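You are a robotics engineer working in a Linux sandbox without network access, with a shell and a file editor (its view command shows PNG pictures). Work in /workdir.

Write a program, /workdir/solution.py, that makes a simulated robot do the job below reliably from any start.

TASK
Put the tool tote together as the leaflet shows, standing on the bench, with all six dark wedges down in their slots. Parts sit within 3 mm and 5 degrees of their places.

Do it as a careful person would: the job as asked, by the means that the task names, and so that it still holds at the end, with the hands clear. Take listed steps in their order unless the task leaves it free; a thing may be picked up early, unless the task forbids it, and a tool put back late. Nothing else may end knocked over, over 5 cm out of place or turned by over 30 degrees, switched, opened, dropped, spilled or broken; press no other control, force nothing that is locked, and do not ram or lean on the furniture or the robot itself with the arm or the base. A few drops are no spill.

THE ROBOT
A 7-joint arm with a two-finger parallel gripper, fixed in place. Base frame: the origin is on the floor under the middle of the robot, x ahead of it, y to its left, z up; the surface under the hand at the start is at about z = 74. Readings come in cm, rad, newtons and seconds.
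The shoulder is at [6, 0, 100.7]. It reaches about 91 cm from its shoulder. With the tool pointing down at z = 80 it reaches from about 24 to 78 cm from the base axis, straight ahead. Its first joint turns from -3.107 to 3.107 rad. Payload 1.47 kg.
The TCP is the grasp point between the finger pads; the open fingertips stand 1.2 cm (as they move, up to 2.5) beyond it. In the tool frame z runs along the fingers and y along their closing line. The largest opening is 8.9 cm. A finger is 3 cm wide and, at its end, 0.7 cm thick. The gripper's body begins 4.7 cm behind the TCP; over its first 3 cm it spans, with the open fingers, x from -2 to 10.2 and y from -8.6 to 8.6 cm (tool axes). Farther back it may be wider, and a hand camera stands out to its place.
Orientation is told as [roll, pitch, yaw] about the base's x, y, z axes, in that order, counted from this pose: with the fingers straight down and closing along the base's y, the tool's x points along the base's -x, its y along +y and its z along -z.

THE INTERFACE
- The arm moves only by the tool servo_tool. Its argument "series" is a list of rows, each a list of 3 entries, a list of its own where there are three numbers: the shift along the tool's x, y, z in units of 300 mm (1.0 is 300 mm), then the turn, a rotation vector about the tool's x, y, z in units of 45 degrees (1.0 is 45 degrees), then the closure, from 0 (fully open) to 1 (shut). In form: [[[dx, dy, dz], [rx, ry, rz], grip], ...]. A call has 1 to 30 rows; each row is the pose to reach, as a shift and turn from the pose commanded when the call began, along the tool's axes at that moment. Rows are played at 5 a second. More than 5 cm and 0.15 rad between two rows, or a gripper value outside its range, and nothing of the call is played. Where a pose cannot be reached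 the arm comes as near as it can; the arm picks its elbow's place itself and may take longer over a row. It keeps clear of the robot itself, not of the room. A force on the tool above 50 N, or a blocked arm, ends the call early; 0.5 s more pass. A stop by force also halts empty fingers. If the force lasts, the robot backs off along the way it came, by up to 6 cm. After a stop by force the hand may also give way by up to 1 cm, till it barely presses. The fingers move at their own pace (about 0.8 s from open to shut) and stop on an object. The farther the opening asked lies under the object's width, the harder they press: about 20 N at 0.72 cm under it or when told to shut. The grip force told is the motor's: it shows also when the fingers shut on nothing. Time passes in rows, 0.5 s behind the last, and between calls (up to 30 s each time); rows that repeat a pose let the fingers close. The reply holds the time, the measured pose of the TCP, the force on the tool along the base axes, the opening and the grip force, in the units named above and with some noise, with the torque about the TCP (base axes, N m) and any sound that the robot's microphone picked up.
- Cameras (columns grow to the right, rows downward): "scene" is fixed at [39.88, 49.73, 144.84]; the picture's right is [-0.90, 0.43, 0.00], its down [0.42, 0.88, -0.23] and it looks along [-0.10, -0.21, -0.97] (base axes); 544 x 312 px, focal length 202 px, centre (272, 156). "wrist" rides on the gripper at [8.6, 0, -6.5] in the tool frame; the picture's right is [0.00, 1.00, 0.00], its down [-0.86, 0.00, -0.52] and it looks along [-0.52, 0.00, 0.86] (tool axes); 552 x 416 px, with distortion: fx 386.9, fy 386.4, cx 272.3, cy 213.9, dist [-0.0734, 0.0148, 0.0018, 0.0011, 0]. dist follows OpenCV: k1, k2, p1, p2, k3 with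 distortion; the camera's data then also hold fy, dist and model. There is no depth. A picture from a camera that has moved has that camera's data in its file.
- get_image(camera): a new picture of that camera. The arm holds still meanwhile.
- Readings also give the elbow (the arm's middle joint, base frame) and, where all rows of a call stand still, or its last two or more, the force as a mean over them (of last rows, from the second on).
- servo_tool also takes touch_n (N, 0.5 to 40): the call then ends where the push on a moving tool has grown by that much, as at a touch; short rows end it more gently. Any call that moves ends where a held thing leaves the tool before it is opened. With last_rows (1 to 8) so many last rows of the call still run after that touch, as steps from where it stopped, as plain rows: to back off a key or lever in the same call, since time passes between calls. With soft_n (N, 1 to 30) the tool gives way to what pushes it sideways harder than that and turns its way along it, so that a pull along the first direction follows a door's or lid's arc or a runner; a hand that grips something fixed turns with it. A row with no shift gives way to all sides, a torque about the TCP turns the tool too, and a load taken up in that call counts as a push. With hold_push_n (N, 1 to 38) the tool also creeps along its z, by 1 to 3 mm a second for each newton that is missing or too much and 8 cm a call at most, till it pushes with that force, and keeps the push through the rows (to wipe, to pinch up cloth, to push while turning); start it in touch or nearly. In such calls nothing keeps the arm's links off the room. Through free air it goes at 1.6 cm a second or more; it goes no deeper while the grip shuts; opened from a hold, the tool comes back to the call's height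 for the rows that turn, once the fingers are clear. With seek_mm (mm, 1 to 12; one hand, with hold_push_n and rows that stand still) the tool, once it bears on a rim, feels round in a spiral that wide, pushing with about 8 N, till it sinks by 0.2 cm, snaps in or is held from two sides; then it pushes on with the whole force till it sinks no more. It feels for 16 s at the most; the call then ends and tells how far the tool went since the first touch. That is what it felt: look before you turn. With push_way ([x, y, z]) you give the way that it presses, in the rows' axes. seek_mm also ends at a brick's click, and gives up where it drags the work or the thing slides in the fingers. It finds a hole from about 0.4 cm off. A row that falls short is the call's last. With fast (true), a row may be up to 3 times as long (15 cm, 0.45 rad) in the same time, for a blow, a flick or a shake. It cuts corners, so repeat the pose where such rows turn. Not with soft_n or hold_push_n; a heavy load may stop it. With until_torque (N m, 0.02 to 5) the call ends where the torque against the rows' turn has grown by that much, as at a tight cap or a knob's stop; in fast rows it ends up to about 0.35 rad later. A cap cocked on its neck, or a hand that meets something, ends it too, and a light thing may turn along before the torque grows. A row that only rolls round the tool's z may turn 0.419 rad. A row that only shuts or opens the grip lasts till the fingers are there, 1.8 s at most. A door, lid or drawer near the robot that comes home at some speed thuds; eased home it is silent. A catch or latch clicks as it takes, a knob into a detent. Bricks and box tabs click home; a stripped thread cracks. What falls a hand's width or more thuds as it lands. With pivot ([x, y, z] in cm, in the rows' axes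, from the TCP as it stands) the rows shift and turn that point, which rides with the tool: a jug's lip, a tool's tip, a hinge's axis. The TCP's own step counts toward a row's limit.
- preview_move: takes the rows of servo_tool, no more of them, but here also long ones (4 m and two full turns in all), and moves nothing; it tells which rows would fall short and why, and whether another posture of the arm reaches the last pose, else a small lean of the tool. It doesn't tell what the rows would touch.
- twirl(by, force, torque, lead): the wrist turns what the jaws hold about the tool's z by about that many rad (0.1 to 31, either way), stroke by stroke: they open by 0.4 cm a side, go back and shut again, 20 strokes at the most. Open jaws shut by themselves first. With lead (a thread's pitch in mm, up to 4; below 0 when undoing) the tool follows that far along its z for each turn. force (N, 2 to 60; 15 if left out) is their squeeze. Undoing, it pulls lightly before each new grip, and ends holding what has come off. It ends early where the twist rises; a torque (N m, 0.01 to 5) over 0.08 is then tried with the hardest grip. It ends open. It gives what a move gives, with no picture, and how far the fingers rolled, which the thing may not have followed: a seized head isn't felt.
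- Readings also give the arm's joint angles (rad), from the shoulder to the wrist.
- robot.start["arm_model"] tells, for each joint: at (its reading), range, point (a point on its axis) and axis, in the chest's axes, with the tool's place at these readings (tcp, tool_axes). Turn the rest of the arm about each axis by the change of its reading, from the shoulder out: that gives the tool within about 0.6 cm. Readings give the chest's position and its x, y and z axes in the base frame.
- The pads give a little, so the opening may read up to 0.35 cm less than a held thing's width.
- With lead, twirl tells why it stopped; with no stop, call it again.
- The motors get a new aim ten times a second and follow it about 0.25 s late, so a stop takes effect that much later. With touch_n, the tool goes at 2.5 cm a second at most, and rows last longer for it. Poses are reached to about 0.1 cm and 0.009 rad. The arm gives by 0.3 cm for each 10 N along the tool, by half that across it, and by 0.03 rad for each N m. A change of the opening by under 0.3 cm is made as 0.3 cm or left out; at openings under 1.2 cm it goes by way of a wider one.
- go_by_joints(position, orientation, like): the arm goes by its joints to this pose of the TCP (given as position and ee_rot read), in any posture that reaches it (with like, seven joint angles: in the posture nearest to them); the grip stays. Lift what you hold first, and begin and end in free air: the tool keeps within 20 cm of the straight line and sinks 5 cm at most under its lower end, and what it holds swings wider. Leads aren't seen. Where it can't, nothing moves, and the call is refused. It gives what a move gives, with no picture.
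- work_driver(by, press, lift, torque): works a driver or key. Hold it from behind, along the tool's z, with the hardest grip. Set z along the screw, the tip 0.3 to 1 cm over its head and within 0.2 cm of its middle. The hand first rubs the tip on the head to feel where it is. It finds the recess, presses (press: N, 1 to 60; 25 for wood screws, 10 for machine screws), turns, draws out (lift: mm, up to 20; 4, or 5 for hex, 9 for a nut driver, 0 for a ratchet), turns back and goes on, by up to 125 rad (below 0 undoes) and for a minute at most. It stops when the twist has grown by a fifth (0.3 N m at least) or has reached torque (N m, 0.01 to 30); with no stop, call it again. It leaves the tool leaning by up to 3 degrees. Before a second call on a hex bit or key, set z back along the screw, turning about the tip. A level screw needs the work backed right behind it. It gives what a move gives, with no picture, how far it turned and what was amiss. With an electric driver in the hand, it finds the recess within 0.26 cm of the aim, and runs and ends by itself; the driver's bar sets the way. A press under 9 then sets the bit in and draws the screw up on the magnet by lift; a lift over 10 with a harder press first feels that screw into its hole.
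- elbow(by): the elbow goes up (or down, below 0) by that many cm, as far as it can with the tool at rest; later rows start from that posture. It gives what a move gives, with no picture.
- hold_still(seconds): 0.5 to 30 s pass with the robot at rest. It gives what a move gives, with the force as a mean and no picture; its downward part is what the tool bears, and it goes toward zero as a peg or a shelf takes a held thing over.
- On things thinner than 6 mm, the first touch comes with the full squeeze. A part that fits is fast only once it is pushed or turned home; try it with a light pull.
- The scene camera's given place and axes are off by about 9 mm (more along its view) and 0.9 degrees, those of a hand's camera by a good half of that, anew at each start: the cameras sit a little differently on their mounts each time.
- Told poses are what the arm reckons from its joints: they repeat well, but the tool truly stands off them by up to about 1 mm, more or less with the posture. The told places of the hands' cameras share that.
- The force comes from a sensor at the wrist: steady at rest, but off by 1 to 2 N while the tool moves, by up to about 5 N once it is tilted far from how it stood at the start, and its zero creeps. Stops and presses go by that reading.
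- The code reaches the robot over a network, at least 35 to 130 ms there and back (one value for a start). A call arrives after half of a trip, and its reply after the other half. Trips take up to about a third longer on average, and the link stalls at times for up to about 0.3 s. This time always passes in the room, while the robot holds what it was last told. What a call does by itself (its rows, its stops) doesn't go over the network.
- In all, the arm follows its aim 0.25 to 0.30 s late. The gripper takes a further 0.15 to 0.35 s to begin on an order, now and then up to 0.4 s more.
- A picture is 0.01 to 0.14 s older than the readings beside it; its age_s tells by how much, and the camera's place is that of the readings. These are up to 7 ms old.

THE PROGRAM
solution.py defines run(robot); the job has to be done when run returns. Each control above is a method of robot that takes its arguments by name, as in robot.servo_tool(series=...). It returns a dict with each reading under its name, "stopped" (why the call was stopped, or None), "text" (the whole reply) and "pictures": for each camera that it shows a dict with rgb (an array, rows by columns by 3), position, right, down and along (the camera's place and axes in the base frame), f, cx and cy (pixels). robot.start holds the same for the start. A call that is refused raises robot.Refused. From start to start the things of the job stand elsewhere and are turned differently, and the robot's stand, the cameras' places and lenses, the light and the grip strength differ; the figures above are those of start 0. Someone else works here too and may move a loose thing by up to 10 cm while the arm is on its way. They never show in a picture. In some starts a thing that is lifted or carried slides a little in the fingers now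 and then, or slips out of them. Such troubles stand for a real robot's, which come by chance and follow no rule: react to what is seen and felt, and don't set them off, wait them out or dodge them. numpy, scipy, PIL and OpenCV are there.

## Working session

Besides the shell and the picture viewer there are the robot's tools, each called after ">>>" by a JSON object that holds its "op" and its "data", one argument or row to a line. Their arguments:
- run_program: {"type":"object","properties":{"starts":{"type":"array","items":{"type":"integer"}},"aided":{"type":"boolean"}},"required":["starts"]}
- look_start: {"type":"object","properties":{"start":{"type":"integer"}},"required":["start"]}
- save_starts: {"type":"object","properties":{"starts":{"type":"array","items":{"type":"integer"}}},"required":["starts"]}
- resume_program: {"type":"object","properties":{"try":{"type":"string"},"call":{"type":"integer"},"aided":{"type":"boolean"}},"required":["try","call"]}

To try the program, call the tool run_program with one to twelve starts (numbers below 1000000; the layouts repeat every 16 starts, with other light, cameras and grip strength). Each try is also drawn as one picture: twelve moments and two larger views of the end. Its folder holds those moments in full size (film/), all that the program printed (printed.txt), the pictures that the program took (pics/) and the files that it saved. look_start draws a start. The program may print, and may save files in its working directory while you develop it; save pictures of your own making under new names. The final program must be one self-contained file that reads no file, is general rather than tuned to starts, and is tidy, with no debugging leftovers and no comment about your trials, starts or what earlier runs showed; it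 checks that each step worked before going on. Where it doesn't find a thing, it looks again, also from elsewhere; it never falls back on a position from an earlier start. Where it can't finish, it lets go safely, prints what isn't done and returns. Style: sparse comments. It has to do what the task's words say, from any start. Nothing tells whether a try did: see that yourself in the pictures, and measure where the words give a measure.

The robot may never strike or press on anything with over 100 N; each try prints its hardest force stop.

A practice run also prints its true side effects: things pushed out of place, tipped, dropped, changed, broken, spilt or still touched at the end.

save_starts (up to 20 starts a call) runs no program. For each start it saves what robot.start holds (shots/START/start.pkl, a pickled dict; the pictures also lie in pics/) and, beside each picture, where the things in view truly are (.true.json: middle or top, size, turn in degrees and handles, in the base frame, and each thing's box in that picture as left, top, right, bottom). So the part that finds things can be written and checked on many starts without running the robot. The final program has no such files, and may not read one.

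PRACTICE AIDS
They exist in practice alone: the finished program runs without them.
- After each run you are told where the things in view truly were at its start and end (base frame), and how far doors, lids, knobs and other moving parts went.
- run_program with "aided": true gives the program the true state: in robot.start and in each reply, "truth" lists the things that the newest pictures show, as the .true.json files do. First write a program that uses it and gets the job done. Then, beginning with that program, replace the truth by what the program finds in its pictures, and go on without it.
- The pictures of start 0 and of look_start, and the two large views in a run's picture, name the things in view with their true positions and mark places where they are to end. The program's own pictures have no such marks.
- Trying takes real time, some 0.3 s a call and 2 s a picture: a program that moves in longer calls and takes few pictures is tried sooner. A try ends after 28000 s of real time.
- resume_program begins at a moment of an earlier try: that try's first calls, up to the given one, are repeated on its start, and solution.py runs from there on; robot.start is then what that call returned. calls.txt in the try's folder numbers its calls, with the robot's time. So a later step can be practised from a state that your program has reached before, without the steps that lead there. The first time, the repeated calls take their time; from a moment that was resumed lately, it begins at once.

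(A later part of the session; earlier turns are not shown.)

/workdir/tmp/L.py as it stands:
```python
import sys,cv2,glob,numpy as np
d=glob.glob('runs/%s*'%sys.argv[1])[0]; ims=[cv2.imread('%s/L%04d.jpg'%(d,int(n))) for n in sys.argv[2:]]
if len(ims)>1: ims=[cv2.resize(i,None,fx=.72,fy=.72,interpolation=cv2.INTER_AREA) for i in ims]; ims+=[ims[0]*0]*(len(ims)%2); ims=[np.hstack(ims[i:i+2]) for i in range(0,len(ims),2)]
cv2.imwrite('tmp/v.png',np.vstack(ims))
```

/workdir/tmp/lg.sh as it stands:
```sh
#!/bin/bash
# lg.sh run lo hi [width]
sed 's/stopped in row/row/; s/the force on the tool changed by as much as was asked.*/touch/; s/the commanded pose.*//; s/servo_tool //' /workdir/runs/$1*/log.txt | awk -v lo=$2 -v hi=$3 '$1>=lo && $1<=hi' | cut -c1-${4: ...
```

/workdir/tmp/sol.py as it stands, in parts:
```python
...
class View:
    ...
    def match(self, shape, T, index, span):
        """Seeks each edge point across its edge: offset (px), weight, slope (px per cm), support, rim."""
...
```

View /workdir/tmp/v.png

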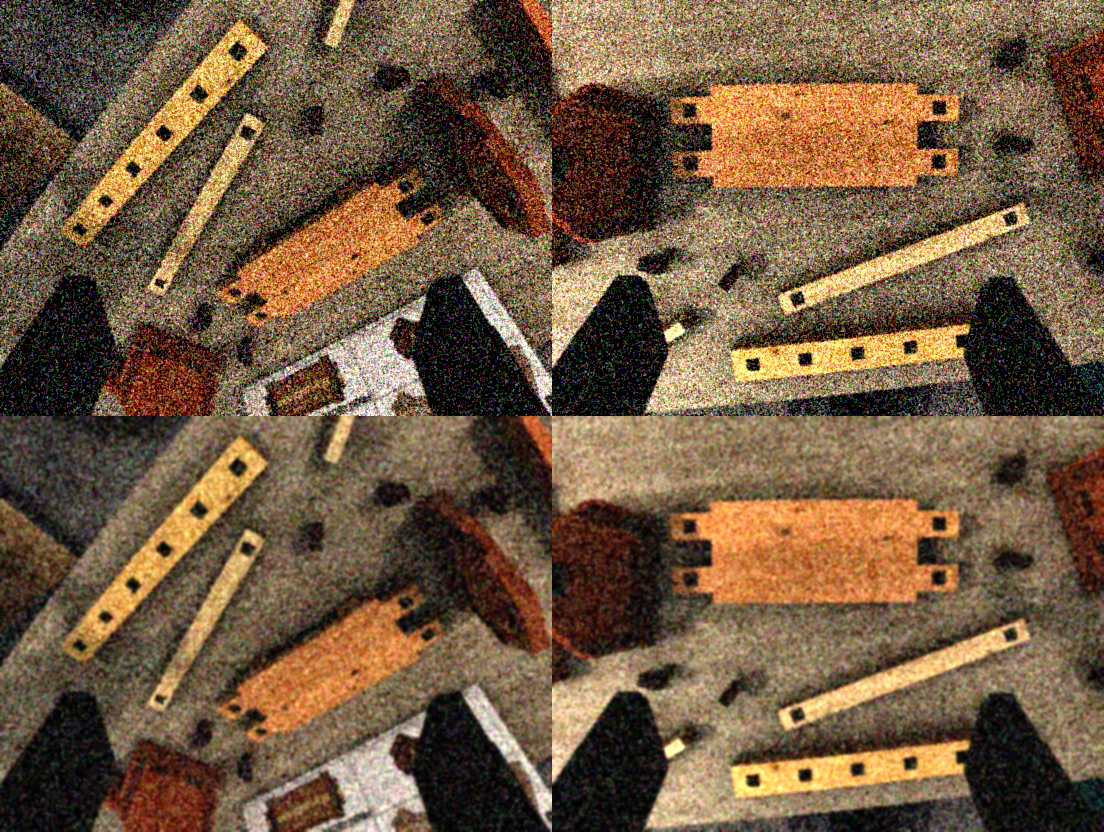

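```bash
cd /workdir && python3 tmp/L.py 031_start271 314 399 407 492 565 653
```

```text
(no output)
```

View /workdir/tmp/v.png

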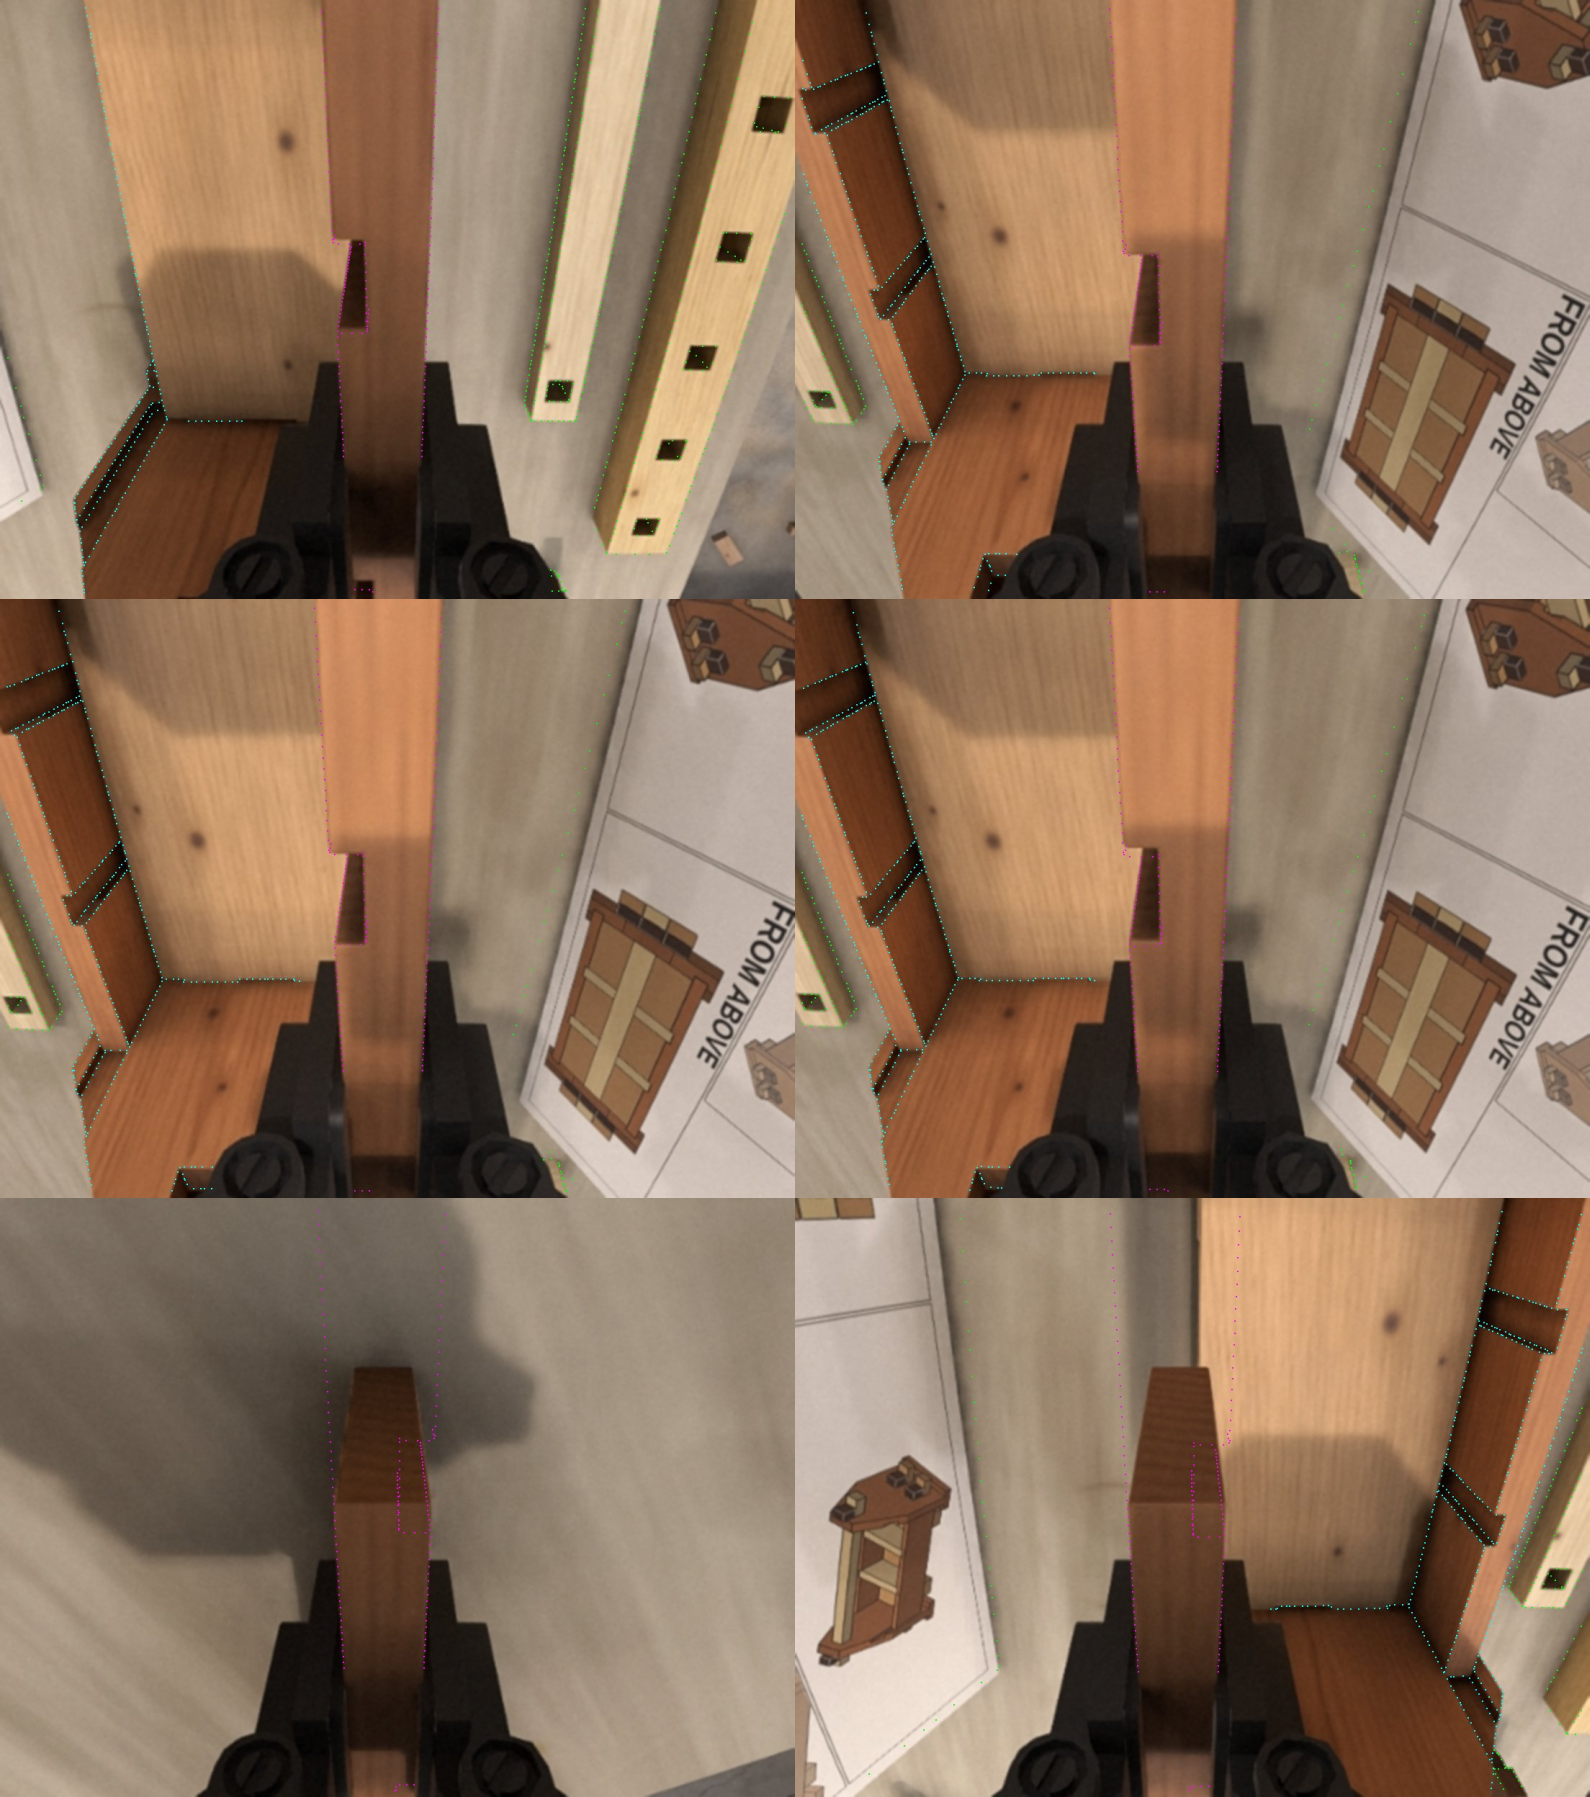

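```bash
cd /workdir && cp solution.py tmp/sol_dev031.py && cat > solution.py <<'EOF'
import json
def run(robot):
    print(robot.start['position'], robot.start['ee_rot'], robot.start.get('ft_force'))
    for cam in 'wrist', 'scene':
        r = robot.get_image(camera=cam)
        for t in r['truth']:
            if any(k in json.dumps(t) for k in ('side', 'tote end', 'bottom')):
                print(cam, json.dumps(t)[:330])
EOF
sed -n 398,407p runs/031_start271/calls.txt; ls runs/031_start271/*.pkl | tr '\n' ' '
```

```text
398 752.5 s servo_tool
399 752.5 s get_image
400 754.0 s servo_tool
401 755.4 s servo_tool
402 756.7 s servo_tool
403 758.1 s servo_tool
404 759.5 s servo_tool
405 760.8 s servo_tool
406 762.2 s servo_tool
407 762.2 s get_image
runs/031_start271/K0037.pkl runs/031_start271/K0040.pkl runs/031_start271/K0045.pkl runs/031_start271/K0055.pkl runs/031_start271/K0059.pkl runs/031_start271/K0062.pkl runs/031_start271/K0066.pkl runs/031_start271/K0078.pkl runs/031_start271/K0082.pkl runs/031_start271/K0085.pkl runs/031_start271/K0086.pkl runs/031_start271/K0088.pkl runs/031_start271/K0093.pkl runs/031_start271/K0106.pkl runs/031_start271/K0108.pkl runs/031_start271/K0110.pkl runs/031_start271/K0121.pkl runs/031_start271/K0124.pkl runs/031_start271/K0127.pkl runs/031_start271/K0130.pkl runs/031_start271/K0132.pkl runs/031_start271/K0137.pkl runs/031_start271/K0149.pkl runs/031_start271/K0151.pkl runs/031_start271/K0153.pkl runs/031_start271/K0164.pkl runs/031_start271/K0168.pkl runs/031_start271/K0171.pkl runs/031_start271/K0174.pkl runs/031_start271/K0176.pkl runs/031_start271/K0178.pkl runs/031_start271/K0187.pkl runs/031_start271/K0195.pkl runs/031_start271/K0198.pkl runs/031_start271/K0201.pkl runs/031_start271/K0205.pkl runs/031_start271/K0207.pkl runs/031_start271/K0209.pkl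 runs/031_start271/K0218.pkl runs/031_start271/K0227.pkl runs/031_start271/K0231.pkl runs/031_start271/K0234.pkl runs/031_start271/K0238.pkl runs/031_start271/K0240.pkl runs/031_start271/K0242.pkl runs/031_start271/K0244.pkl runs/031_start271/K0253.pkl runs/031_start271/K0263.pkl runs/031_start271/K0267.pkl runs/031_start271/K0270.pkl runs/031_start271/K0275.pkl runs/031_start271/K0277.pkl runs/031_start271/K0279.pkl runs/031_start271/K0281.pkl runs/031_start271/K0290.pkl runs/031_start271/K0298.pkl runs/031_start271/K0302.pkl runs/031_start271/K0305.pkl runs/031_start271/K0310.pkl runs/031_start271/K0312.pkl runs/031_start271/K0314.pkl runs/031_start271/K0339.pkl runs/031_start271/K0341.pkl runs/031_start271/K0343.pkl runs/031_start271/K0345.pkl runs/031_start271/K0351.pkl runs/031_start271/K0354.pkl runs/031_start271/K0357.pkl runs/031_start271/K0362.pkl runs/031_start271/K0364.pkl runs/031_start271/K0369.pkl runs/031_start271/K0375.pkl runs/031_start271/K0378.pkl runs/031_start271/K0381.pkl runs/031_start271/K0385.pkl runs/031_start271/K0387.pkl runs/031_start271/K0389.pkl runs/031_start271/K0391.pkl runs/031_start271/K0393.pkl runs/031_start271/K0395.pkl runs/031_start271/K0397.pkl runs/031_start271/K0399.pkl runs/031_start271/K0407.pkl runs/031_start271/K0410.pkl runs/031_start271/K0412.pkl runs/031_start271/K0414.pkl runs/031_start271/K0416.pkl runs/031_start271/K0424.pkl runs/031_start271/K0427.pkl runs/031_start271/K0429.pkl runs/031_start271/K0436.pkl runs/031_start271/K0439.pkl runs/031_start271/K0441.pkl runs/031_start271/K0450.pkl runs/031_start271/K0452.pkl runs/031_start271/K0458.pkl runs/031_start271/K0468.pkl runs/031_start271/K0470.pkl runs/031_start271/K0473.pkl runs/031_start271/K0478.pkl runs/031_start271/K0480.pkl runs/031_start271/K0482.pkl runs/031_start271/K0484.pkl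 runs/031_start271/K0492.pkl runs/031_start271/K0495.pkl runs/031_start271/K0503.pkl runs/031_start271/K0506.pkl runs/031_start271/K0508.pkl runs/031_start271/K0514.pkl runs/031_start271/K0517.pkl runs/031_start271/K0519.pkl runs/031_start271/K0521.pkl runs/031_start271/K0539.pkl runs/031_start271/K0541.pkl runs/031_start271/K0547.pkl runs/031_start271/K0558.pkl runs/031_start271/K0562.pkl runs/031_start271/K0565.pkl runs/031_start271/K0569.pkl runs/031_start271/K0571.pkl runs/031_start271/K0573.pkl runs/031_start271/K0575.pkl runs/031_start271/K0577.pkl runs/031_start271/K0586.pkl runs/031_start271/K0589.pkl runs/031_start271/K0591.pkl runs/031_start271/K0593.pkl runs/031_start271/K0595.pkl runs/031_start271/K0597.pkl runs/031_start271/K0599.pkl runs/031_start271/K0623.pkl runs/031_start271/K0626.pkl runs/031_start271/K0628.pkl runs/031_start271/K0630.pkl runs/031_start271/K0638.pkl runs/031_start271/K0641.pkl runs/031_start271/K0643.pkl runs/031_start271/K0653.pkl runs/031_start271/K0655.pkl runs/031_start271/K0661.pkl runs/031_start271/K0670.pkl runs/031_start271/K0737.pkl runs/031_start271/K0740.pkl runs/031_start271/K0745.pkl runs/031_start271/K0754.pkl runs/031_start271/K0756.pkl runs/031_start271/K0759.pkl runs/031_start271/K0762.pkl runs/031_start271/K0764.pkl runs/031_start271/K0766.pkl runs/031_start271/K0768.pkl runs/031_start271/K0794.pkl runs/031_start271/K0796.pkl runs/031_start271/K0798.pkl runs/031_start271/K0800.pkl runs/031_start271/K0808.pkl runs/031_start271/K0812.pkl runs/031_start271/K0815.pkl runs/031_start271/K0819.pkl runs/031_start271/K0830.pkl runs/031_start271/K0833.pkl runs/031_start271/K0836.pkl runs/031_start271/K0840.pkl runs/031_start271/K0842.pkl runs/031_start271/K0844.pkl runs/031_start271/K0846.pkl runs/031_start271/K0848.pkl runs/031_start271/K0850.pkl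 runs/031_start271/K0869.pkl runs/031_start271/K0871.pkl runs/031_start271/K0873.pkl runs/031_start271/K0881.pkl runs/031_start271/K0885.pkl runs/031_start271/K0888.pkl runs/031_start271/K0893.pkl runs/031_start271/K0900.pkl runs/031_start271/K0903.pkl runs/031_start271/K0906.pkl runs/031_start271/K0910.pkl runs/031_start271/K0912.pkl runs/031_start271/K0914.pkl runs/031_start271/K0916.pkl runs/031_start271/K0918.pkl runs/031_start271/K0920.pkl runs/031_start271/K0922.pkl runs/031_start271/K0942.pkl runs/031_start271/K0944.pkl runs/031_start271/K0946.pkl runs/031_start271/K0954.pkl runs/031_start271/S0031.pkl runs/031_start271/S0055.pkl runs/031_start271/S0078.pkl runs/031_start271/S0121.pkl runs/031_start271/S0164.pkl runs/031_start271/S0195.pkl runs/031_start271/S0227.pkl runs/031_start271/S0263.pkl runs/031_start271/S0298.pkl runs/031_start271/S0351.pkl runs/031_start271/S0375.pkl runs/031_start271/S0468.pkl runs/031_start271/S0558.pkl runs/031_start271/S0701.pkl runs/031_start271/S0754.pkl runs/031_start271/S0808.pkl runs/031_start271/S0830.pkl runs/031_start271/S0881.pkl runs/031_start271/S0900.pkl runs/031_start271/S0954.pkl runs/031_start271/S0971.pkl runs/031_start271/S0989.pkl runs/031_start271/S1007.pkl 
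```

>>> {"op": "resume_program", "data": {
  "try": "031_start271",
  "call": 406,
  "aided": true
}}

```text
start 271: the program ran to its end; ended at 762 s after 2 calls; force stops 0; side effects: tote side1 is still touched; picture: runs/038_start271/film.png
truly, at the start (base frame, cm): tote bottom middle [46.8, 38.0, 76.0], turned -43.0 degrees; tote end middle [32.9, 63.9, 82.2], turned -41.0 degrees; tote end middle [57.7, 23.8, 82.2], turned 136.0 degrees; grooved side middle [21.6, 59.4, 76.7], turned 46.0 degrees; grooved side middle [56.6, 12.3, 76.7], turned 59.0 degrees; tote divider middle [34.6, 78.3, 76.0], turned 177.0 degrees; tote divider middle [80.2, 24.8, 76.0], turned 65.0 degrees; handle bar middle [33.3, 33.8, 74.8], turned -47.0 degrees; tusk wedge middle [12.5, 36.4, 76.1], turned 162.0 degrees; tusk wedge middle [9.6, 52.5, 76.1], turned 51.0 degrees; tusk wedge middle [24.4, 56.6, 76.1], turned 16.0 degrees; tusk wedge middle [37.8, 54.0, 76.1], turned 4.0 degrees; tusk wedge middle [16.7, 44.3, 76.1], turned -128.0 degrees; tusk wedge middle [69.0, 9.0, 76.1], turned -97.0 degrees; key stand middle [29.1, 26.3, 75.4], turned -45.0 degrees
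truly, at the end (base frame, cm): tote bottom middle [46.6, 38.2, 76.0], turned -43.0 degrees; tote end middle [38.8, 45.6, 82.2], turned -44.0 degrees; tote end middle [54.4, 30.8, 82.2], turned 137.0 degrees; grooved side middle [45.6, 46.9, 89.1], turned 136.0 degrees; grooved side middle [42.7, 34.1, 79.3], turned -44.0 degrees; tote divider middle [34.6, 78.3, 76.0], turned 177.0 degrees; tote divider middle [80.2, 24.8, 76.0], turned 65.0 degrees; handle bar middle [38.0, 26.1, 74.8], turned 135.0 degrees; tusk wedge middle [9.6, 52.5, 76.1], turned 51.0 degrees; tusk wedge middle [36.1, 44.6, 77.9], turned -43.0 degrees; tusk wedge middle [16.7, 44.3, 76.1], turned -128.0 degrees; leaflet middle [65.7, 54.0, 87.3], turned -45.0 degrees; key stand middle [29.1, 26.3, 75.4], turned -45.0 degrees
[51.43, 41.3, 91.42] [-0.002, -0.037, -0.761] [0.7, 1.1, 1.6]
wrist {"name": "tote bottom", "centre": [46.6, 38.2, 76.0], "size": [28.0, 9.9, 4.0], "yaw": -43.0, "tilt": 0, "foot_top_z": [74.0, 78.0]}
wrist {"name": "tote end", "centre": [38.8, 45.6, 82.2], "size": [3.4, 13.8, 16.4], "yaw": -44.0, "tilt": 0, "foot_top_z": [74.0, 90.4]}
wrist {"name": "tote end", "centre": [54.4, 30.8, 82.2], "size": [3.4, 13.8, 16.4], "yaw": 137.0, "tilt": 0, "foot_top_z": [74.0, 90.4]}
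wrist {"name": "grooved side", "centre": [45.6, 46.9, 89.1], "size": [20.9, 1.2, 5.4], "yaw": 136.0, "tilt": 2, "foot_top_z": [85.9, 92.2]}
wrist {"name": "grooved side", "centre": [42.7, 34.1, 79.3], "size": [20.9, 1.2, 5.4], "yaw": -44.0, "tilt": 0, "foot_top_z": [76.6, 82.0]}
scene {"name": "tote bottom", "centre": [46.6, 38.2, 76.0], "size": [28.0, 9.9, 4.0], "yaw": -43.0, "tilt": 0, "foot_top_z": [74.0, 78.0]}
scene {"name": "tote end", "centre": [38.8, 45.6, 82.2], "size": [3.4, 13.8, 16.4], "yaw": -44.0, "tilt": 0, "foot_top_z": [74.0, 90.4]}
scene {"name": "tote end", "centre": [54.4, 30.8, 82.2], "size": [3.4, 13.8, 16.4], "yaw": 137.0, "tilt": 0, "foot_top_z": [74.0, 90.4]}
scene {"name": "grooved side", "centre": [45.6, 46.9, 89.1], "size": [20.9, 1.2, 5.4], "yaw": 136.0, "tilt": 2, "foot_top_z": [85.9, 92.2]}
scene {"name": "grooved side", "centre": [42.7, 34.1, 79.3], "size": [20.9, 1.2, 5.4], "yaw": -44.0, "tilt": 0, "foot_top_z": [76.6, 82.0]}
```

```bash
cd /workdir && cp tmp/sol_dev031.py solution.py && python3 tmp/L.py 031_start271 357 362 369 375 378 381 && python3 -c "
import cv2;i=cv2.imread('tmp/v.png');cv2.imwrite('tmp/v.png',cv2.resize(i,None,fx=.75,fy=.75,interpolation=cv2.INTER_AREA))"; bash tmp/lg.sh 031_start271 357 378 230
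```

```text
 357 look held 0.92/135 d[0.0, 0.02, -0.02] r[-0.001, -0.003, 0.002] tote 0.00/0 [46.51, 38.17, 73.93]  
 357   opening 1.21
 357   route low 62 3 top 16.4
 362 look held 0.74/93 d[-2.01, -0.01, 2.09] r[-0.0, -0.0, -0.001] left 11.41 miss [[-14.2, -3.7, 0.3], [-14.2, -6.6, -0.3]] rot [-0.003, -0.003, 0.014] tote 0.90/215 [46.67, 38.13, 73.96]  
 362 withdraw
 363 TROUBLE the side has slid in the fingers
 364 look held 0.76/92 d[-2.01, -0.01, 2.08] r[-0.001, -0.002, -0.001] left 12.08 miss [[-14.3, -4.0, 0.1], [-14.3, -6.9, -0.1]] rot [-0.004, -0.001, 0.014] tote 0.92/234 [46.67, 38.15, 73.97]  
 364 set_down
 364   route low 43 3 top 16.5
 369 look held 0.77/93 d[-2.01, -0.0, 2.03] r[-0.001, -0.008, -0.002] left -0.13 miss [[-316.3, -21.0, -0.5], [-156.8, 181.9, 0.5]] rot [0.003, 0.005, -1.331] tote 0.26/21 [46.67, 38.15, 73.93]  
 372   creep False steps 1 of 2.5 F [0.2, 0.8]
 375 look  tote 0.78/78 [46.59, 38.1, 73.92]  
 375 == next side done 7 clock 713.5 cpu 91
 375 take side [62.0, 20.0, 76.6] G [-1.3, 0.0, 4.85] tilt 0.0 w 1.2 goal 0.0
 378 look  tote 0.69/24 [46.59, 38.1, 73.93]  
```

View /workdir/tmp/v.png

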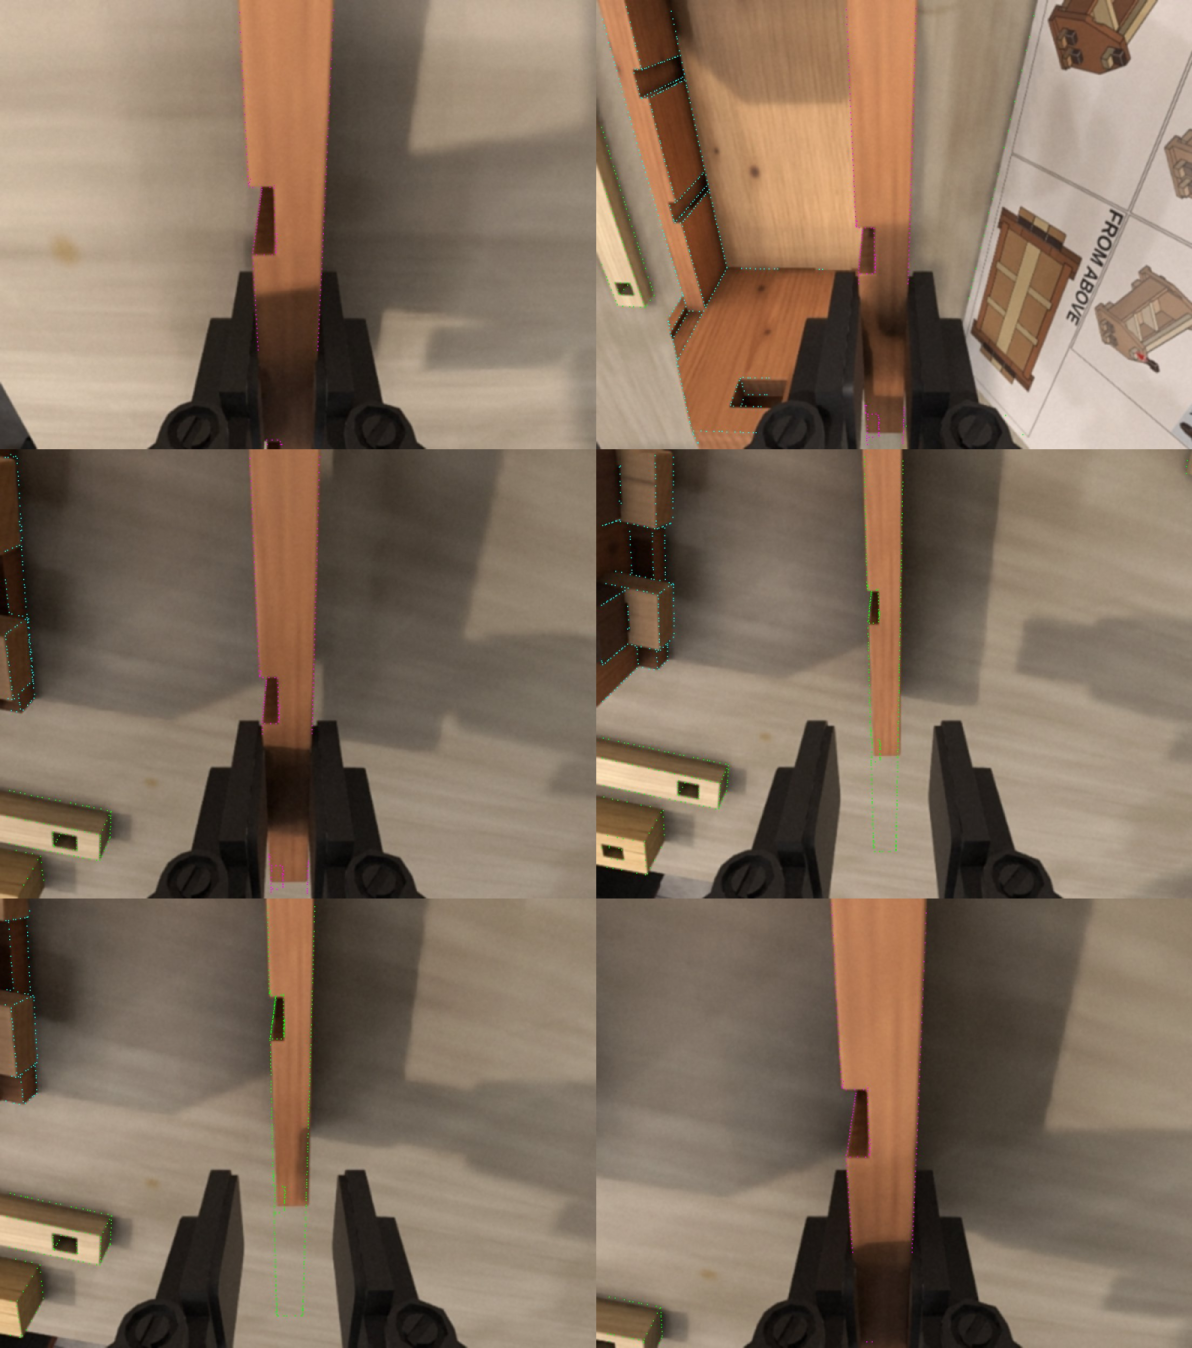

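```bash
cd /workdir && cat src/40_bench.py | sed -n 1,95p | head -100; sed -n 160,267p src/40_bench.py; cat > tmp/t29.py <<'EOF'
import glob,re,collections,numpy as np
S=collections.defaultdict(list); H=collections.defaultdict(list)
for f in sorted(glob.glob('runs/029*/log.txt')+glob.glob('runs/03[01]*/log.txt')+glob.glob('runs/028*/log.txt')):
    cur=None; first=False
    for l in open(f):
        m=re.match(r'\s*(\d+) take (\w+)',l)
        if m: cur=m[2]; first=True
        m=re.match(r'\s*(\d+) look held ([\d.]+)/(\d+)',l)
        if m and cur:
            (S if first else H)[cur].append((float(m[2]),int(m[3]),f.split('/')[1],int(m[1]))); first=False
for k,v in S.items():
    v.sort(); print('taken',k,len(v),np.percentile([x[0] for x in v],[1,5,25,50]).round(2),[(a,b,c[:3]+c[-4:],d) for a,b,c,d in v[:7]])
for k,v in H.items():
    v.sort(); print('held',k,len(v),np.percentile([x[0] for x in v],[1,5,25,50]).round(2),collections.Counter(c[:3]+c[-4:] for a,b,c,d in v if a<.55).most_common(8))
EOF
python3 tmp/t29.py | cut -c1-420
```

```text
# ---------------------------------------------------------------- the bench

class Chart:
    """A figure for each spot of the ground round the robot."""
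    CELL, LOW = 0.5, -130
    SPOTS = floor_grid((LOW, LOW), (-LOW, -LOW), CELL)

    def __init__(self, values):
        self.values = values

    @classmethod
    def cells(cls, points):
        return np.clip(((points[..., :2] - cls.LOW) / cls.CELL + 0.5).astype(int), 0, len(cls.SPOTS) - 1)

    @classmethod
    def covered(cls, outlines):
        image = np.zeros(cls.SPOTS.shape[:2], np.uint8)
        for points in outlines:
            cv2.fillConvexPoly(image, cv2.convexHull(cls.cells(points).astype(np.int32)), 1)
        return image

    @classmethod
    def distances(cls, covered):
        return cls(cv2.distanceTransform(1 - covered, cv2.DIST_L2, 5) * cls.CELL)

    def __call__(self, points):
        cells = self.cells(points)
        return self.values[cells[..., 1], cells[..., 0]]


def cheapest_way(rates, places, first, last):
    """The cheapest chain of neighbouring cells in a grid, given each cell's place and its cost per cm."""
    cells, edges = np.arange(rates.size).reshape(rates.shape), []
    rates, places = rates.ravel(), places.reshape(rates.size, -1)
    for step in list(itertools.product((-1, 0, 1), repeat=3))[:13]:
        a, b = (cells[tuple(slice(max(0, k), n + min(0, k)) for k, n in zip(way, cells.shape))].ravel()
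                for way in (step, np.negative(step)))
        off = places[a] - places[b]
        costs = (norm(off[:, :-1]) + np.abs(off[:, -1]) + 0.01) * (rates[a] + rates[b])
        edges.append(np.c_[costs, a, b][costs < np.inf])
    costs, a, b = np.concatenate(edges).T
    graph = coo_matrix((costs, (a.astype(int), b.astype(int))), (rates.size,) * 2)
    towards, chain = csgraph.dijkstra(graph, False, cells[last], True)[1], [cells[first]]
    while towards[chain[-1]] >= 0:
        chain.append(towards[chain[-1]])
    return [np.unravel_index(cell, cells.shape) for cell in chain] if chain[-1] == cells[last] else None


class Bench:
    """Knows what stands where, and how to get about and look without touching it."""

    def __init__(self, robot):
        self.arm = Arm(robot)
        self.things, self.level, self.floor = [], 74.0, 0.0
        self.bottom = self.outline = self.square = self.ahead = self.visited = self.fence = None
        self.held = self.hold = self.first_hold = self.width = None
        self.dice, self.unrest = np.random.default_rng(0), 0.0  # unrest grows while things go wrong

    def of(self, shape):
        return [thing for thing in self.things if thing.shape is shape]

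    def set_outline(self, points, ahead):
        """The bench reaches at least as far as these points; the key stand lies along its edge."""
        self.square = spin(heading(self.of(STAND)[0].T[:, 0]) * Z) if self.of(STAND) else np.eye(4)
        local = carry(inv(self.square), points)
        rectangle = carry(self.square, box(*np.c_[local.min(0), local.max(0)].ravel()))
        self.outline = rectangle if self.of(STAND) else points
        self.ahead, self.visited = ahead[:2], self.arm.shoulder[None, :2]
        self.widen_fence(points)

    def widen_fence(self, points):
        """The hand keeps off the rack on the right and the wall behind, by staying near where things have stood."""
        left, rays = self.ahead[::-1] * [-1, 1], unit(points - self.arm.shoulder)[:, :2]
        k = np.arctan2(rays @ left, rays @ self.ahead).argmin()
        self.visited = np.r_[self.visited, points[:, :2], points[:, :2] + 20 * left, [points[k, :2] + 18 * rays[k]]]
        self.fence = ConvexHull(self.visited).equations

    def beyond_fence(self, points):
        return (points[..., :2] @ self.fence[:, :2].T + self.fence[:, 2]).max(-1)

    def room(self, T, opening, most=2.0, floor=0.0):
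        """The least gap round the hand at T and what it holds."""
        points = carry(T, np.concatenate([solid.hull for solid in hand(opening)]))
        least = min(points[:, 2].min() - self.level - floor, 11.5 - self.beyond_fence(points).max(), most)
        if self.held:
            least = min(least, carry(T @ self.hold, self.held.shape.hull)[:, 2].min() - self.level + 0.6)
        for thing in self.things:
            if thing is not self.held:
                there = inv(T) @ thing.T
                least = min(least, hand_gap(thing.shape, there, opening, most))
                if self.held:
                    least = min(least, self.held.shape.gap(thing.shape, inv(self.hold) @ there, most))
        return least

        inward, rise = unit((self.arm.shoulder - T[:3, 3]) * [1, 1, 0]), max(0, z - T[2, 3])
        back = -T[:3, 2] * [1, 1, 0] * min(rise, 8) / max(0.5, -T[2, 2])
        for lean in 0, back, 5 * np.cross(Z, inward), 5 * np.cross(inward, Z):
            options = np.array([shift(k * inward + lean + rise * Z) @ T for k in (0, 1, 2, 4, 7, 11, 16, -5, -10)])
            q, reached = self.arm.solve(options)
            top = options[reached.argmax()]
            if reached.any() and all(self.room(P, opening, 0.7) > tight for P in line(T, top, 1.5)):
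                return top, q[reached.argmax()]

    def route(self, goal, opening):
        """The lowest clear way, in two parts: up and across by the joints, then down."""
        here = self.arm.T
        tight = min(self.room(here, opening), max(self.room(goal, opening), -0.1), 0.7) - 0.15
        off = goal[:3, 3] - here[:3, 3]
        if (norm(off) < 5 or norm(off[:2]) < 2) and norm(rotvec(inv(here) @ goal)) < 0.3:
            if all(self.room(T, opening, 0.7) > tight for T in line(here, goal)):
                return [], line(here, goal)
        for headway in (2.5 if self.held.shape is WEDGE else 4.0, 1.0) if self.held else ():
            way = self.low_way(goal, opening, headway)
            if way and self.arm.solve(way)[1].all() and all(self.room(T, opening, 0.7) > tight for T in way):
                down = 1 + sum(1 for _ in itertools.takewhile(lambda T: norm((T - goal)[:2, 3]) < 0.3, way[-2::-1]))
                return way[:-down], way[-down:]
        for start in self.ways_out(opening, tight):
            for z in min(here[2, 3], goal[2, 3]) + np.array([0, 1.5, 3, 5, 7, 10, 13, 16, 20, 24, 29, 35]):
                tops = self.raised(start, z, opening, tight), self.raised(goal, z, opening, tight)
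                if None in tops:
                    continue
                (A, qa), (B, qb) = tops
                across = self.arm.between(qa, qb)[1:-1] + [B]
                if all(self.room(T, opening, 1.3, self.floor) > 1.2 for T in across[::-1]):
                    out = [] if start is here else line(here, start, 0.5)
                    return out + line(start, A, 1.5) + [A] + across + [B], line(B, goal, 1.5)
        raise Trouble('no clear way')

    def ways_out(self, opening, tight):
        """Where the hand may begin to rise: where it is, or after a small step out from under something."""
        here = self.arm.T
        yield here
        steps = [size * np.r_[np.cos(turn), np.sin(turn), 0.1]
                 for size in (1.5, 4, 8) for turn in np.arange(8) * np.pi / 4]
        starts = (shift(step) @ here for step in [-4 * here[:3, 2], *steps])
        yield from itertools.islice((
            start for start in starts if self.arm.solve(start)[1][0]
            and all(self.room(T, opening, 0.7) > tight for T in line(here, start, 0.5))
            and self.raised(start, self.level + 24, opening, tight)), 2)

    def go(self, poses, opening=None, **options):
        """Follows the poses, minding that what is held stays in the fingers."""
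        done = self.arm.follow(poses, opening, **options)
        if self.held:
            self.held.T = self.arm.T @ self.hold
            if not done:
                self.arm.force()
            if self.arm.opening < self.width - 0.55:
                thing, self.held = self.held, None
                thing.T = self.arm.measured @ self.hold
                thing.T, thing.lost = shift((self.level - thing.corners[:, 2].min()) * Z) @ thing.T, True
                self.arm.move(shift(3 * Z) @ self.arm.T, touch_n=8)
                raise Trouble(f'the {thing.shape.name} slipped out')
        return done

    def travel(self, goal, opening=None, descend=True):
        arm = self.arm
        if not self.held and abs(arm.joints[2]) > 0.35 and self.room(arm.T, arm.opening, 4) > 3.5:
            with contextlib.suppress(arm.robot.Refused):
                arm.by_joints(arm.T)
        across, down = self.route(goal, max(arm.opening, opening or 0))
        if self.floor:
            across, down = across + down, []
        here = arm.T
        lift = list(itertools.takewhile(lambda T: norm((T - here)[:3, 3]) < 3, across)) if self.held else []
        if not self.go(lift, touch_n=10):
            self.go(line(arm.T, here, 0.5))
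            raise Trouble(f'the {self.held.shape.name} is caught')
        if not self.go(across[len(lift):], opening) or not self.go(down if descend else [], opening, touch_n=12):
            self.go(line(arm.T, shift(2 * Z) @ arm.T))
            raise Trouble('stopped on the way')
        if norm((arm.measured - arm.T)[:3, 3]) > 0.2:
            arm.T = arm.measured

    def rise(self, z):
        """Goes about straight up to this height, if the way is clear."""
        T, opening = self.arm.T, self.arm.opening
        raised = self.raised(T, z, opening, min(self.room(T, opening), 0.7) - 0.15)
        if raised:
            self.go(line(T, raised[0], 1.5), touch_n=12)

    def viewpoint(self, target, distance, azimuth, slant=0.55):
        """A free tool pose from which the camera looks at the target, about as asked."""
        asked = np.array(list(itertools.product(np.arange(-7, 9) * np.pi / 8, (0.1, 0.32, 0.55, 0.8), (1, 1.2, 1.5))))
        asked = asked[np.argsort(np.abs(asked[:, 0]) + 2 * np.abs(asked[:, 1] - slant) + 2 * asked[:, 2])]
        poses = np.array([shift(target) @ spin((azimuth + turn) * Z) @ DOWN @ spin((tilt - 0.544) * -Y)
                          @ pose(CAMERA[:3, :3]) @ shift(0, 0, -distance * far) @ inv(CAMERA)
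                          for turn, tilt, far in asked])
        for T in poses[self.arm.solve(poses)[1]]:
            eye = (T @ CAMERA)[:3, 3]
            spots = target + np.outer(np.linspace(0.2, 1, 40), eye - target)
            if self.room(T, FULL, 2, self.floor) > 1.5 and all(
                    t.lost or t is self.held or t.shape.distance(carry(inv(t.T), spots)).min() > 0.3
                    for t in self.things):
                return T

    def view(self, target, distance, azimuth, slant=0.55):
        T = self.viewpoint(np.asarray(target, float), distance, azimuth, slant)
        if T is None:
            return []
        self.travel(T, FULL)
        return [self.arm.picture()]
taken handle 211 [0.58 0.66 0.8  0.84] [(0.46, 130, '031t279', 905), (0.5, 126, '030t262', 674), (0.58, 140, '028t242', 756), (0.59, 89, '029t253', 723), (0.59, 94, '028t235', 1368), (0.6, 86, '031t272', 643), (0.6, 93, '031t268', 590)]
taken wedge 409 [0.49 0.63 0.74 0.79] [(0.0, 0, '029t255', 205), (0.32, 55, '031t270', 107), (0.39, 95, '030t258', 1020), (0.46, 10, '030t266', 124), (0.48, 72, '028t241', 638), (0.57, 78, '031t269', 101), (0.57, 82, '028t234', 59)]
taken end 138 [0.75 0.79 0.85 0.88] [(0.71, 325, '031t279', 183), (0.75, 200, '030t257', 33), (0.76, 319, '030t256', 130), (0.76, 368, '028t243', 79), (0.77, 381, '031t273', 240), (0.78, 303, '028t241', 217), (0.78, 363, '030t267', 184)]
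taken side 120 [0.64 0.83 0.88 0.92] [(0.42, 135, '031t271', 565), (0.6, 60, '029t247', 36), (0.79, 132, '031t279', 447), (0.81, 127, '031t279', 362), (0.82, 78, '031t269', 445), (0.82, 132, '031t273', 528), (0.83, 74, '029t251', 389)]
taken divider 152 [0.35 0.61 0.81 0.87] [(0.21, 4, '028t242', 560), (0.21, 150, '031t273', 757), (0.49, 126, '028t243', 567), (0.55, 63, '028t235', 463), (0.55, 69, '030t266', 560), (0.57, 127, '029t250', 543), (0.59, 146, '028t234', 588)]
taken bottom 9 [0.88 0.88 0.92 0.93] [(0.88, 177, '028t242', 40), (0.89, 173, '030t260', 101), (0.92, 130, '030t258', 39), (0.92, 184, '031t276', 57), (0.93, 190, '030t264', 59), (0.94, 172, '030t265', 38), (0.94, 173, '029t248', 56)]
held handle 1006 [0.5  0.58 0.71 0.77] [('031t279', 10), ('028t235', 5), ('030t264', 4), ('029t249', 4), ('030t256', 3), ('031t273', 2), ('031t276', 1), ('031t270', 1)]
held wedge 1270 [0.3  0.4  0.58 0.72] [('028t241', 15), ('028t235', 12), ('031t279', 10), ('028t243', 10), ('029t238', 9), ('029t249', 9), ('030t267', 8), ('028t238', 8)]
held end 816 [0.11 0.73 0.85 0.88] [('029t252', 10), ('030t267', 3), ('028t234', 2), ('031t276', 2)]
held side 977 [0.4  0.82 0.89 0.91] [('031t271', 22)]
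held divider 939 [0.6  0.68 0.81 0.88] [('029t248', 1), ('028t235', 1)]
```

```bash
cd /workdir && for f in runs/029*/log.txt runs/030*/log.txt runs/031*/log.txt; do grep -B4 "TROUBLE.*has slid" $f | grep -E "look held|TROUBLE" | tail -20 | awk -v r=$(echo $f | cut -c6-8,15-17) '/look held/{l=$0} /TROUBLE/{print r, $4, substr(l,1,100)}'; done; bash tmp/lg.sh 031_start273 700 775 150 | grep -v creep | head -40
```

```text
029248 divider  421 look held 0.94/132 d[-0.09, -0.0, 2.3] r[0.001, 0.002, -0.001] left 5.60 miss [[-6.9, 11.1, -0.
029251 side  393 look held 0.65/98 d[-0.08, -0.02, 0.56] r[0.001, -0.154, -0.002] left 12.76 miss [[-5.8, -10.4,
029252 side  370 look held 0.79/116 d[0.13, -0.0, 0.64] r[0.002, -0.177, -0.002] left 15.55 miss [[-9.2, 3.3, -1
030266 side  399 look held 0.57/189 d[-0.04, -0.01, 1.37] r[0.0, -0.382, -0.001] left 11.94 miss [[1.3, 4.2, 41.
030267 end  187 look held 0.10/363 d[-0.06, 0.03, -0.05] r[0.003, 0.003, 0.001] left 5.88 miss [[0.1, -6.1, 77.
030267 side  439 look held 0.89/89 d[0.05, 0.01, 0.35] r[0.001, -0.111, -0.002] left 10.45 miss [[-5.5, -6.7, -1
030267 side  530 look held 0.84/111 d[0.06, 0.02, 1.97] r[-0.002, -0.016, -0.001] left 11.48 miss [[1.8, 6.2, 0.
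030267 divider  616 look held 0.87/128 d[-0.13, 0.02, 1.69] r[0.002, -0.003, 0.0] left 6.12 miss [[-8.6, -5.8, -0.2
031268 side  315 look held 0.93/87 d[-0.02, 0.01, 0.23] r[0.002, -0.094, -0.004] left 14.55 miss [[7.2, -2.6, -1
031269 side  422 look held 0.90/98 d[-0.07, -0.02, 1.98] r[-0.001, -0.015, 0.002] left 11.69 miss [[10.7, 6.7, 1
031271 side  362 look held 0.74/93 d[-2.01, -0.01, 2.09] r[-0.0, -0.0, -0.001] left 11.41 miss [[-14.2, -3.7, 0.
031273 side  509 look held 0.89/150 d[0.04, 0.01, 0.35] r[0.0, -0.107, 0.002] left 10.12 miss [[2.7, -0.8, 6.0],
031273 divider  781 look held 0.90/136 d[0.0, 0.01, 1.92] r[-0.003, 0.004, 0.003] left 5.90 miss [[-5.0, 7.6, 0.1],
031275 side  476 look held 0.91/90 d[0.08, 0.0, 0.32] r[-0.002, -0.122, 0.002] left 12.75 miss [[-3.3, 11.4, -12
031276 divider  777 look held 0.93/101 d[0.18, 0.01, 2.31] r[0.003, -0.0, 0.0] left 5.54 miss [[-9.9, 12.6, 0.1], [
 704   cand [(0.81, 148, [36.9, 41.4, 74.6], [-0.0, 1.0, -0.0]), (0.65, 140, [32.4, 57.8, 76.0], [-0.0, -0.0, 1.0]), (0.44, 133, [38.2, 42.9, 74.6], [
 704   found [36.9, 41.4, 74.6] up [-0.0, 1.0, -0.0]
 704 check True False [0.11, -0.04, -0.0] [-0.0, -0.0, -0.001]
 704 take divider [36.9, 41.4, 74.6] G [-2.6, 1.95, 2.0] tilt 0.0 w 4.0 goal [51.0, 57.9, 74.7]
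 708 look  tote 0.89/59 [55.24, 33.29, 74.05]  
 711 look held 0.95/149 d[-0.02, 0.01, 0.01] r[0.0, -0.003, -0.0] tote 0.01/16 [55.24, 33.29, 74.07]  
 711   opening 4.0
 711 set_down
 711   route low 23 2 top 3.2
 715 look held 0.78/149 d[-0.02, 0.01, 0.01] r[-0.0, -0.002, 0.0] tote 0.16/6 [55.24, 33.29, 74.07]  
 726 look  tote 0.24/50 [55.24, 33.29, 74.07]  
 726 == next divider done 8 clock 1340.4 cpu 141
 726 take divider [51.6, 56.0, 74.7] G [-0.95, 2.23, 2.0] tilt 0.79 w 4.0 goal [24.6, 42.4, 79.4]
 730 look  tote 0.55/33 [55.24, 33.29, 74.07]  
 733 look held 0.88/92 d[-0.04, -0.0, 0.02] r[0.001, -0.006, -0.002] tote 0.00/0 [55.24, 33.29, 74.07]  
 733   opening 4.0
 733 set_down
 733   route low 33 2 top 2.5
 738 look held 0.91/63 d[-0.02, -0.0, 0.01] r[0.001, -0.004, -0.001] tote 0.00/0 [55.24, 33.29, 74.07]  
 749 look  tote 0.00/0 [55.24, 33.29, 74.07]  
 749 == next divider done 8 clock 1387.8 cpu 146
 749 take divider [26.1, 41.0, 79.4] G [-1.03, 0.0, 3.18] tilt 1.05 w 1.2 goal [32.0, 44.0, 74.1]
 754 look  tote 0.00/0 [55.24, 33.29, 74.07]  
 757 look held 0.21/150 d[-0.07, 0.0, -0.03] r[0.0, -0.002, 0.0] tote 0.00/0 [55.24, 33.29, 74.07]  
 757   opening 1.22
 757 set_down
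 757   route low 31 4 top 4.4
 761 look held 0.73/139 d[-0.04, 0.01, 0.04] r[-0.001, 0.013, 0.004] tote 0.00/0 [55.24, 33.29, 74.07]  
 771 look  tote 0.00/0 [55.24, 33.29, 74.07]  
 771 == next divider done 8 clock 1435.3 cpu 151
 771 take divider [32.1, 44.1, 76.1] G [-0.0, 0.0, 2.85] tilt 0.0 w 1.2 goal 0.0
 774 look  tote 0.25/3 [55.24, 33.29, 74.07]  
```

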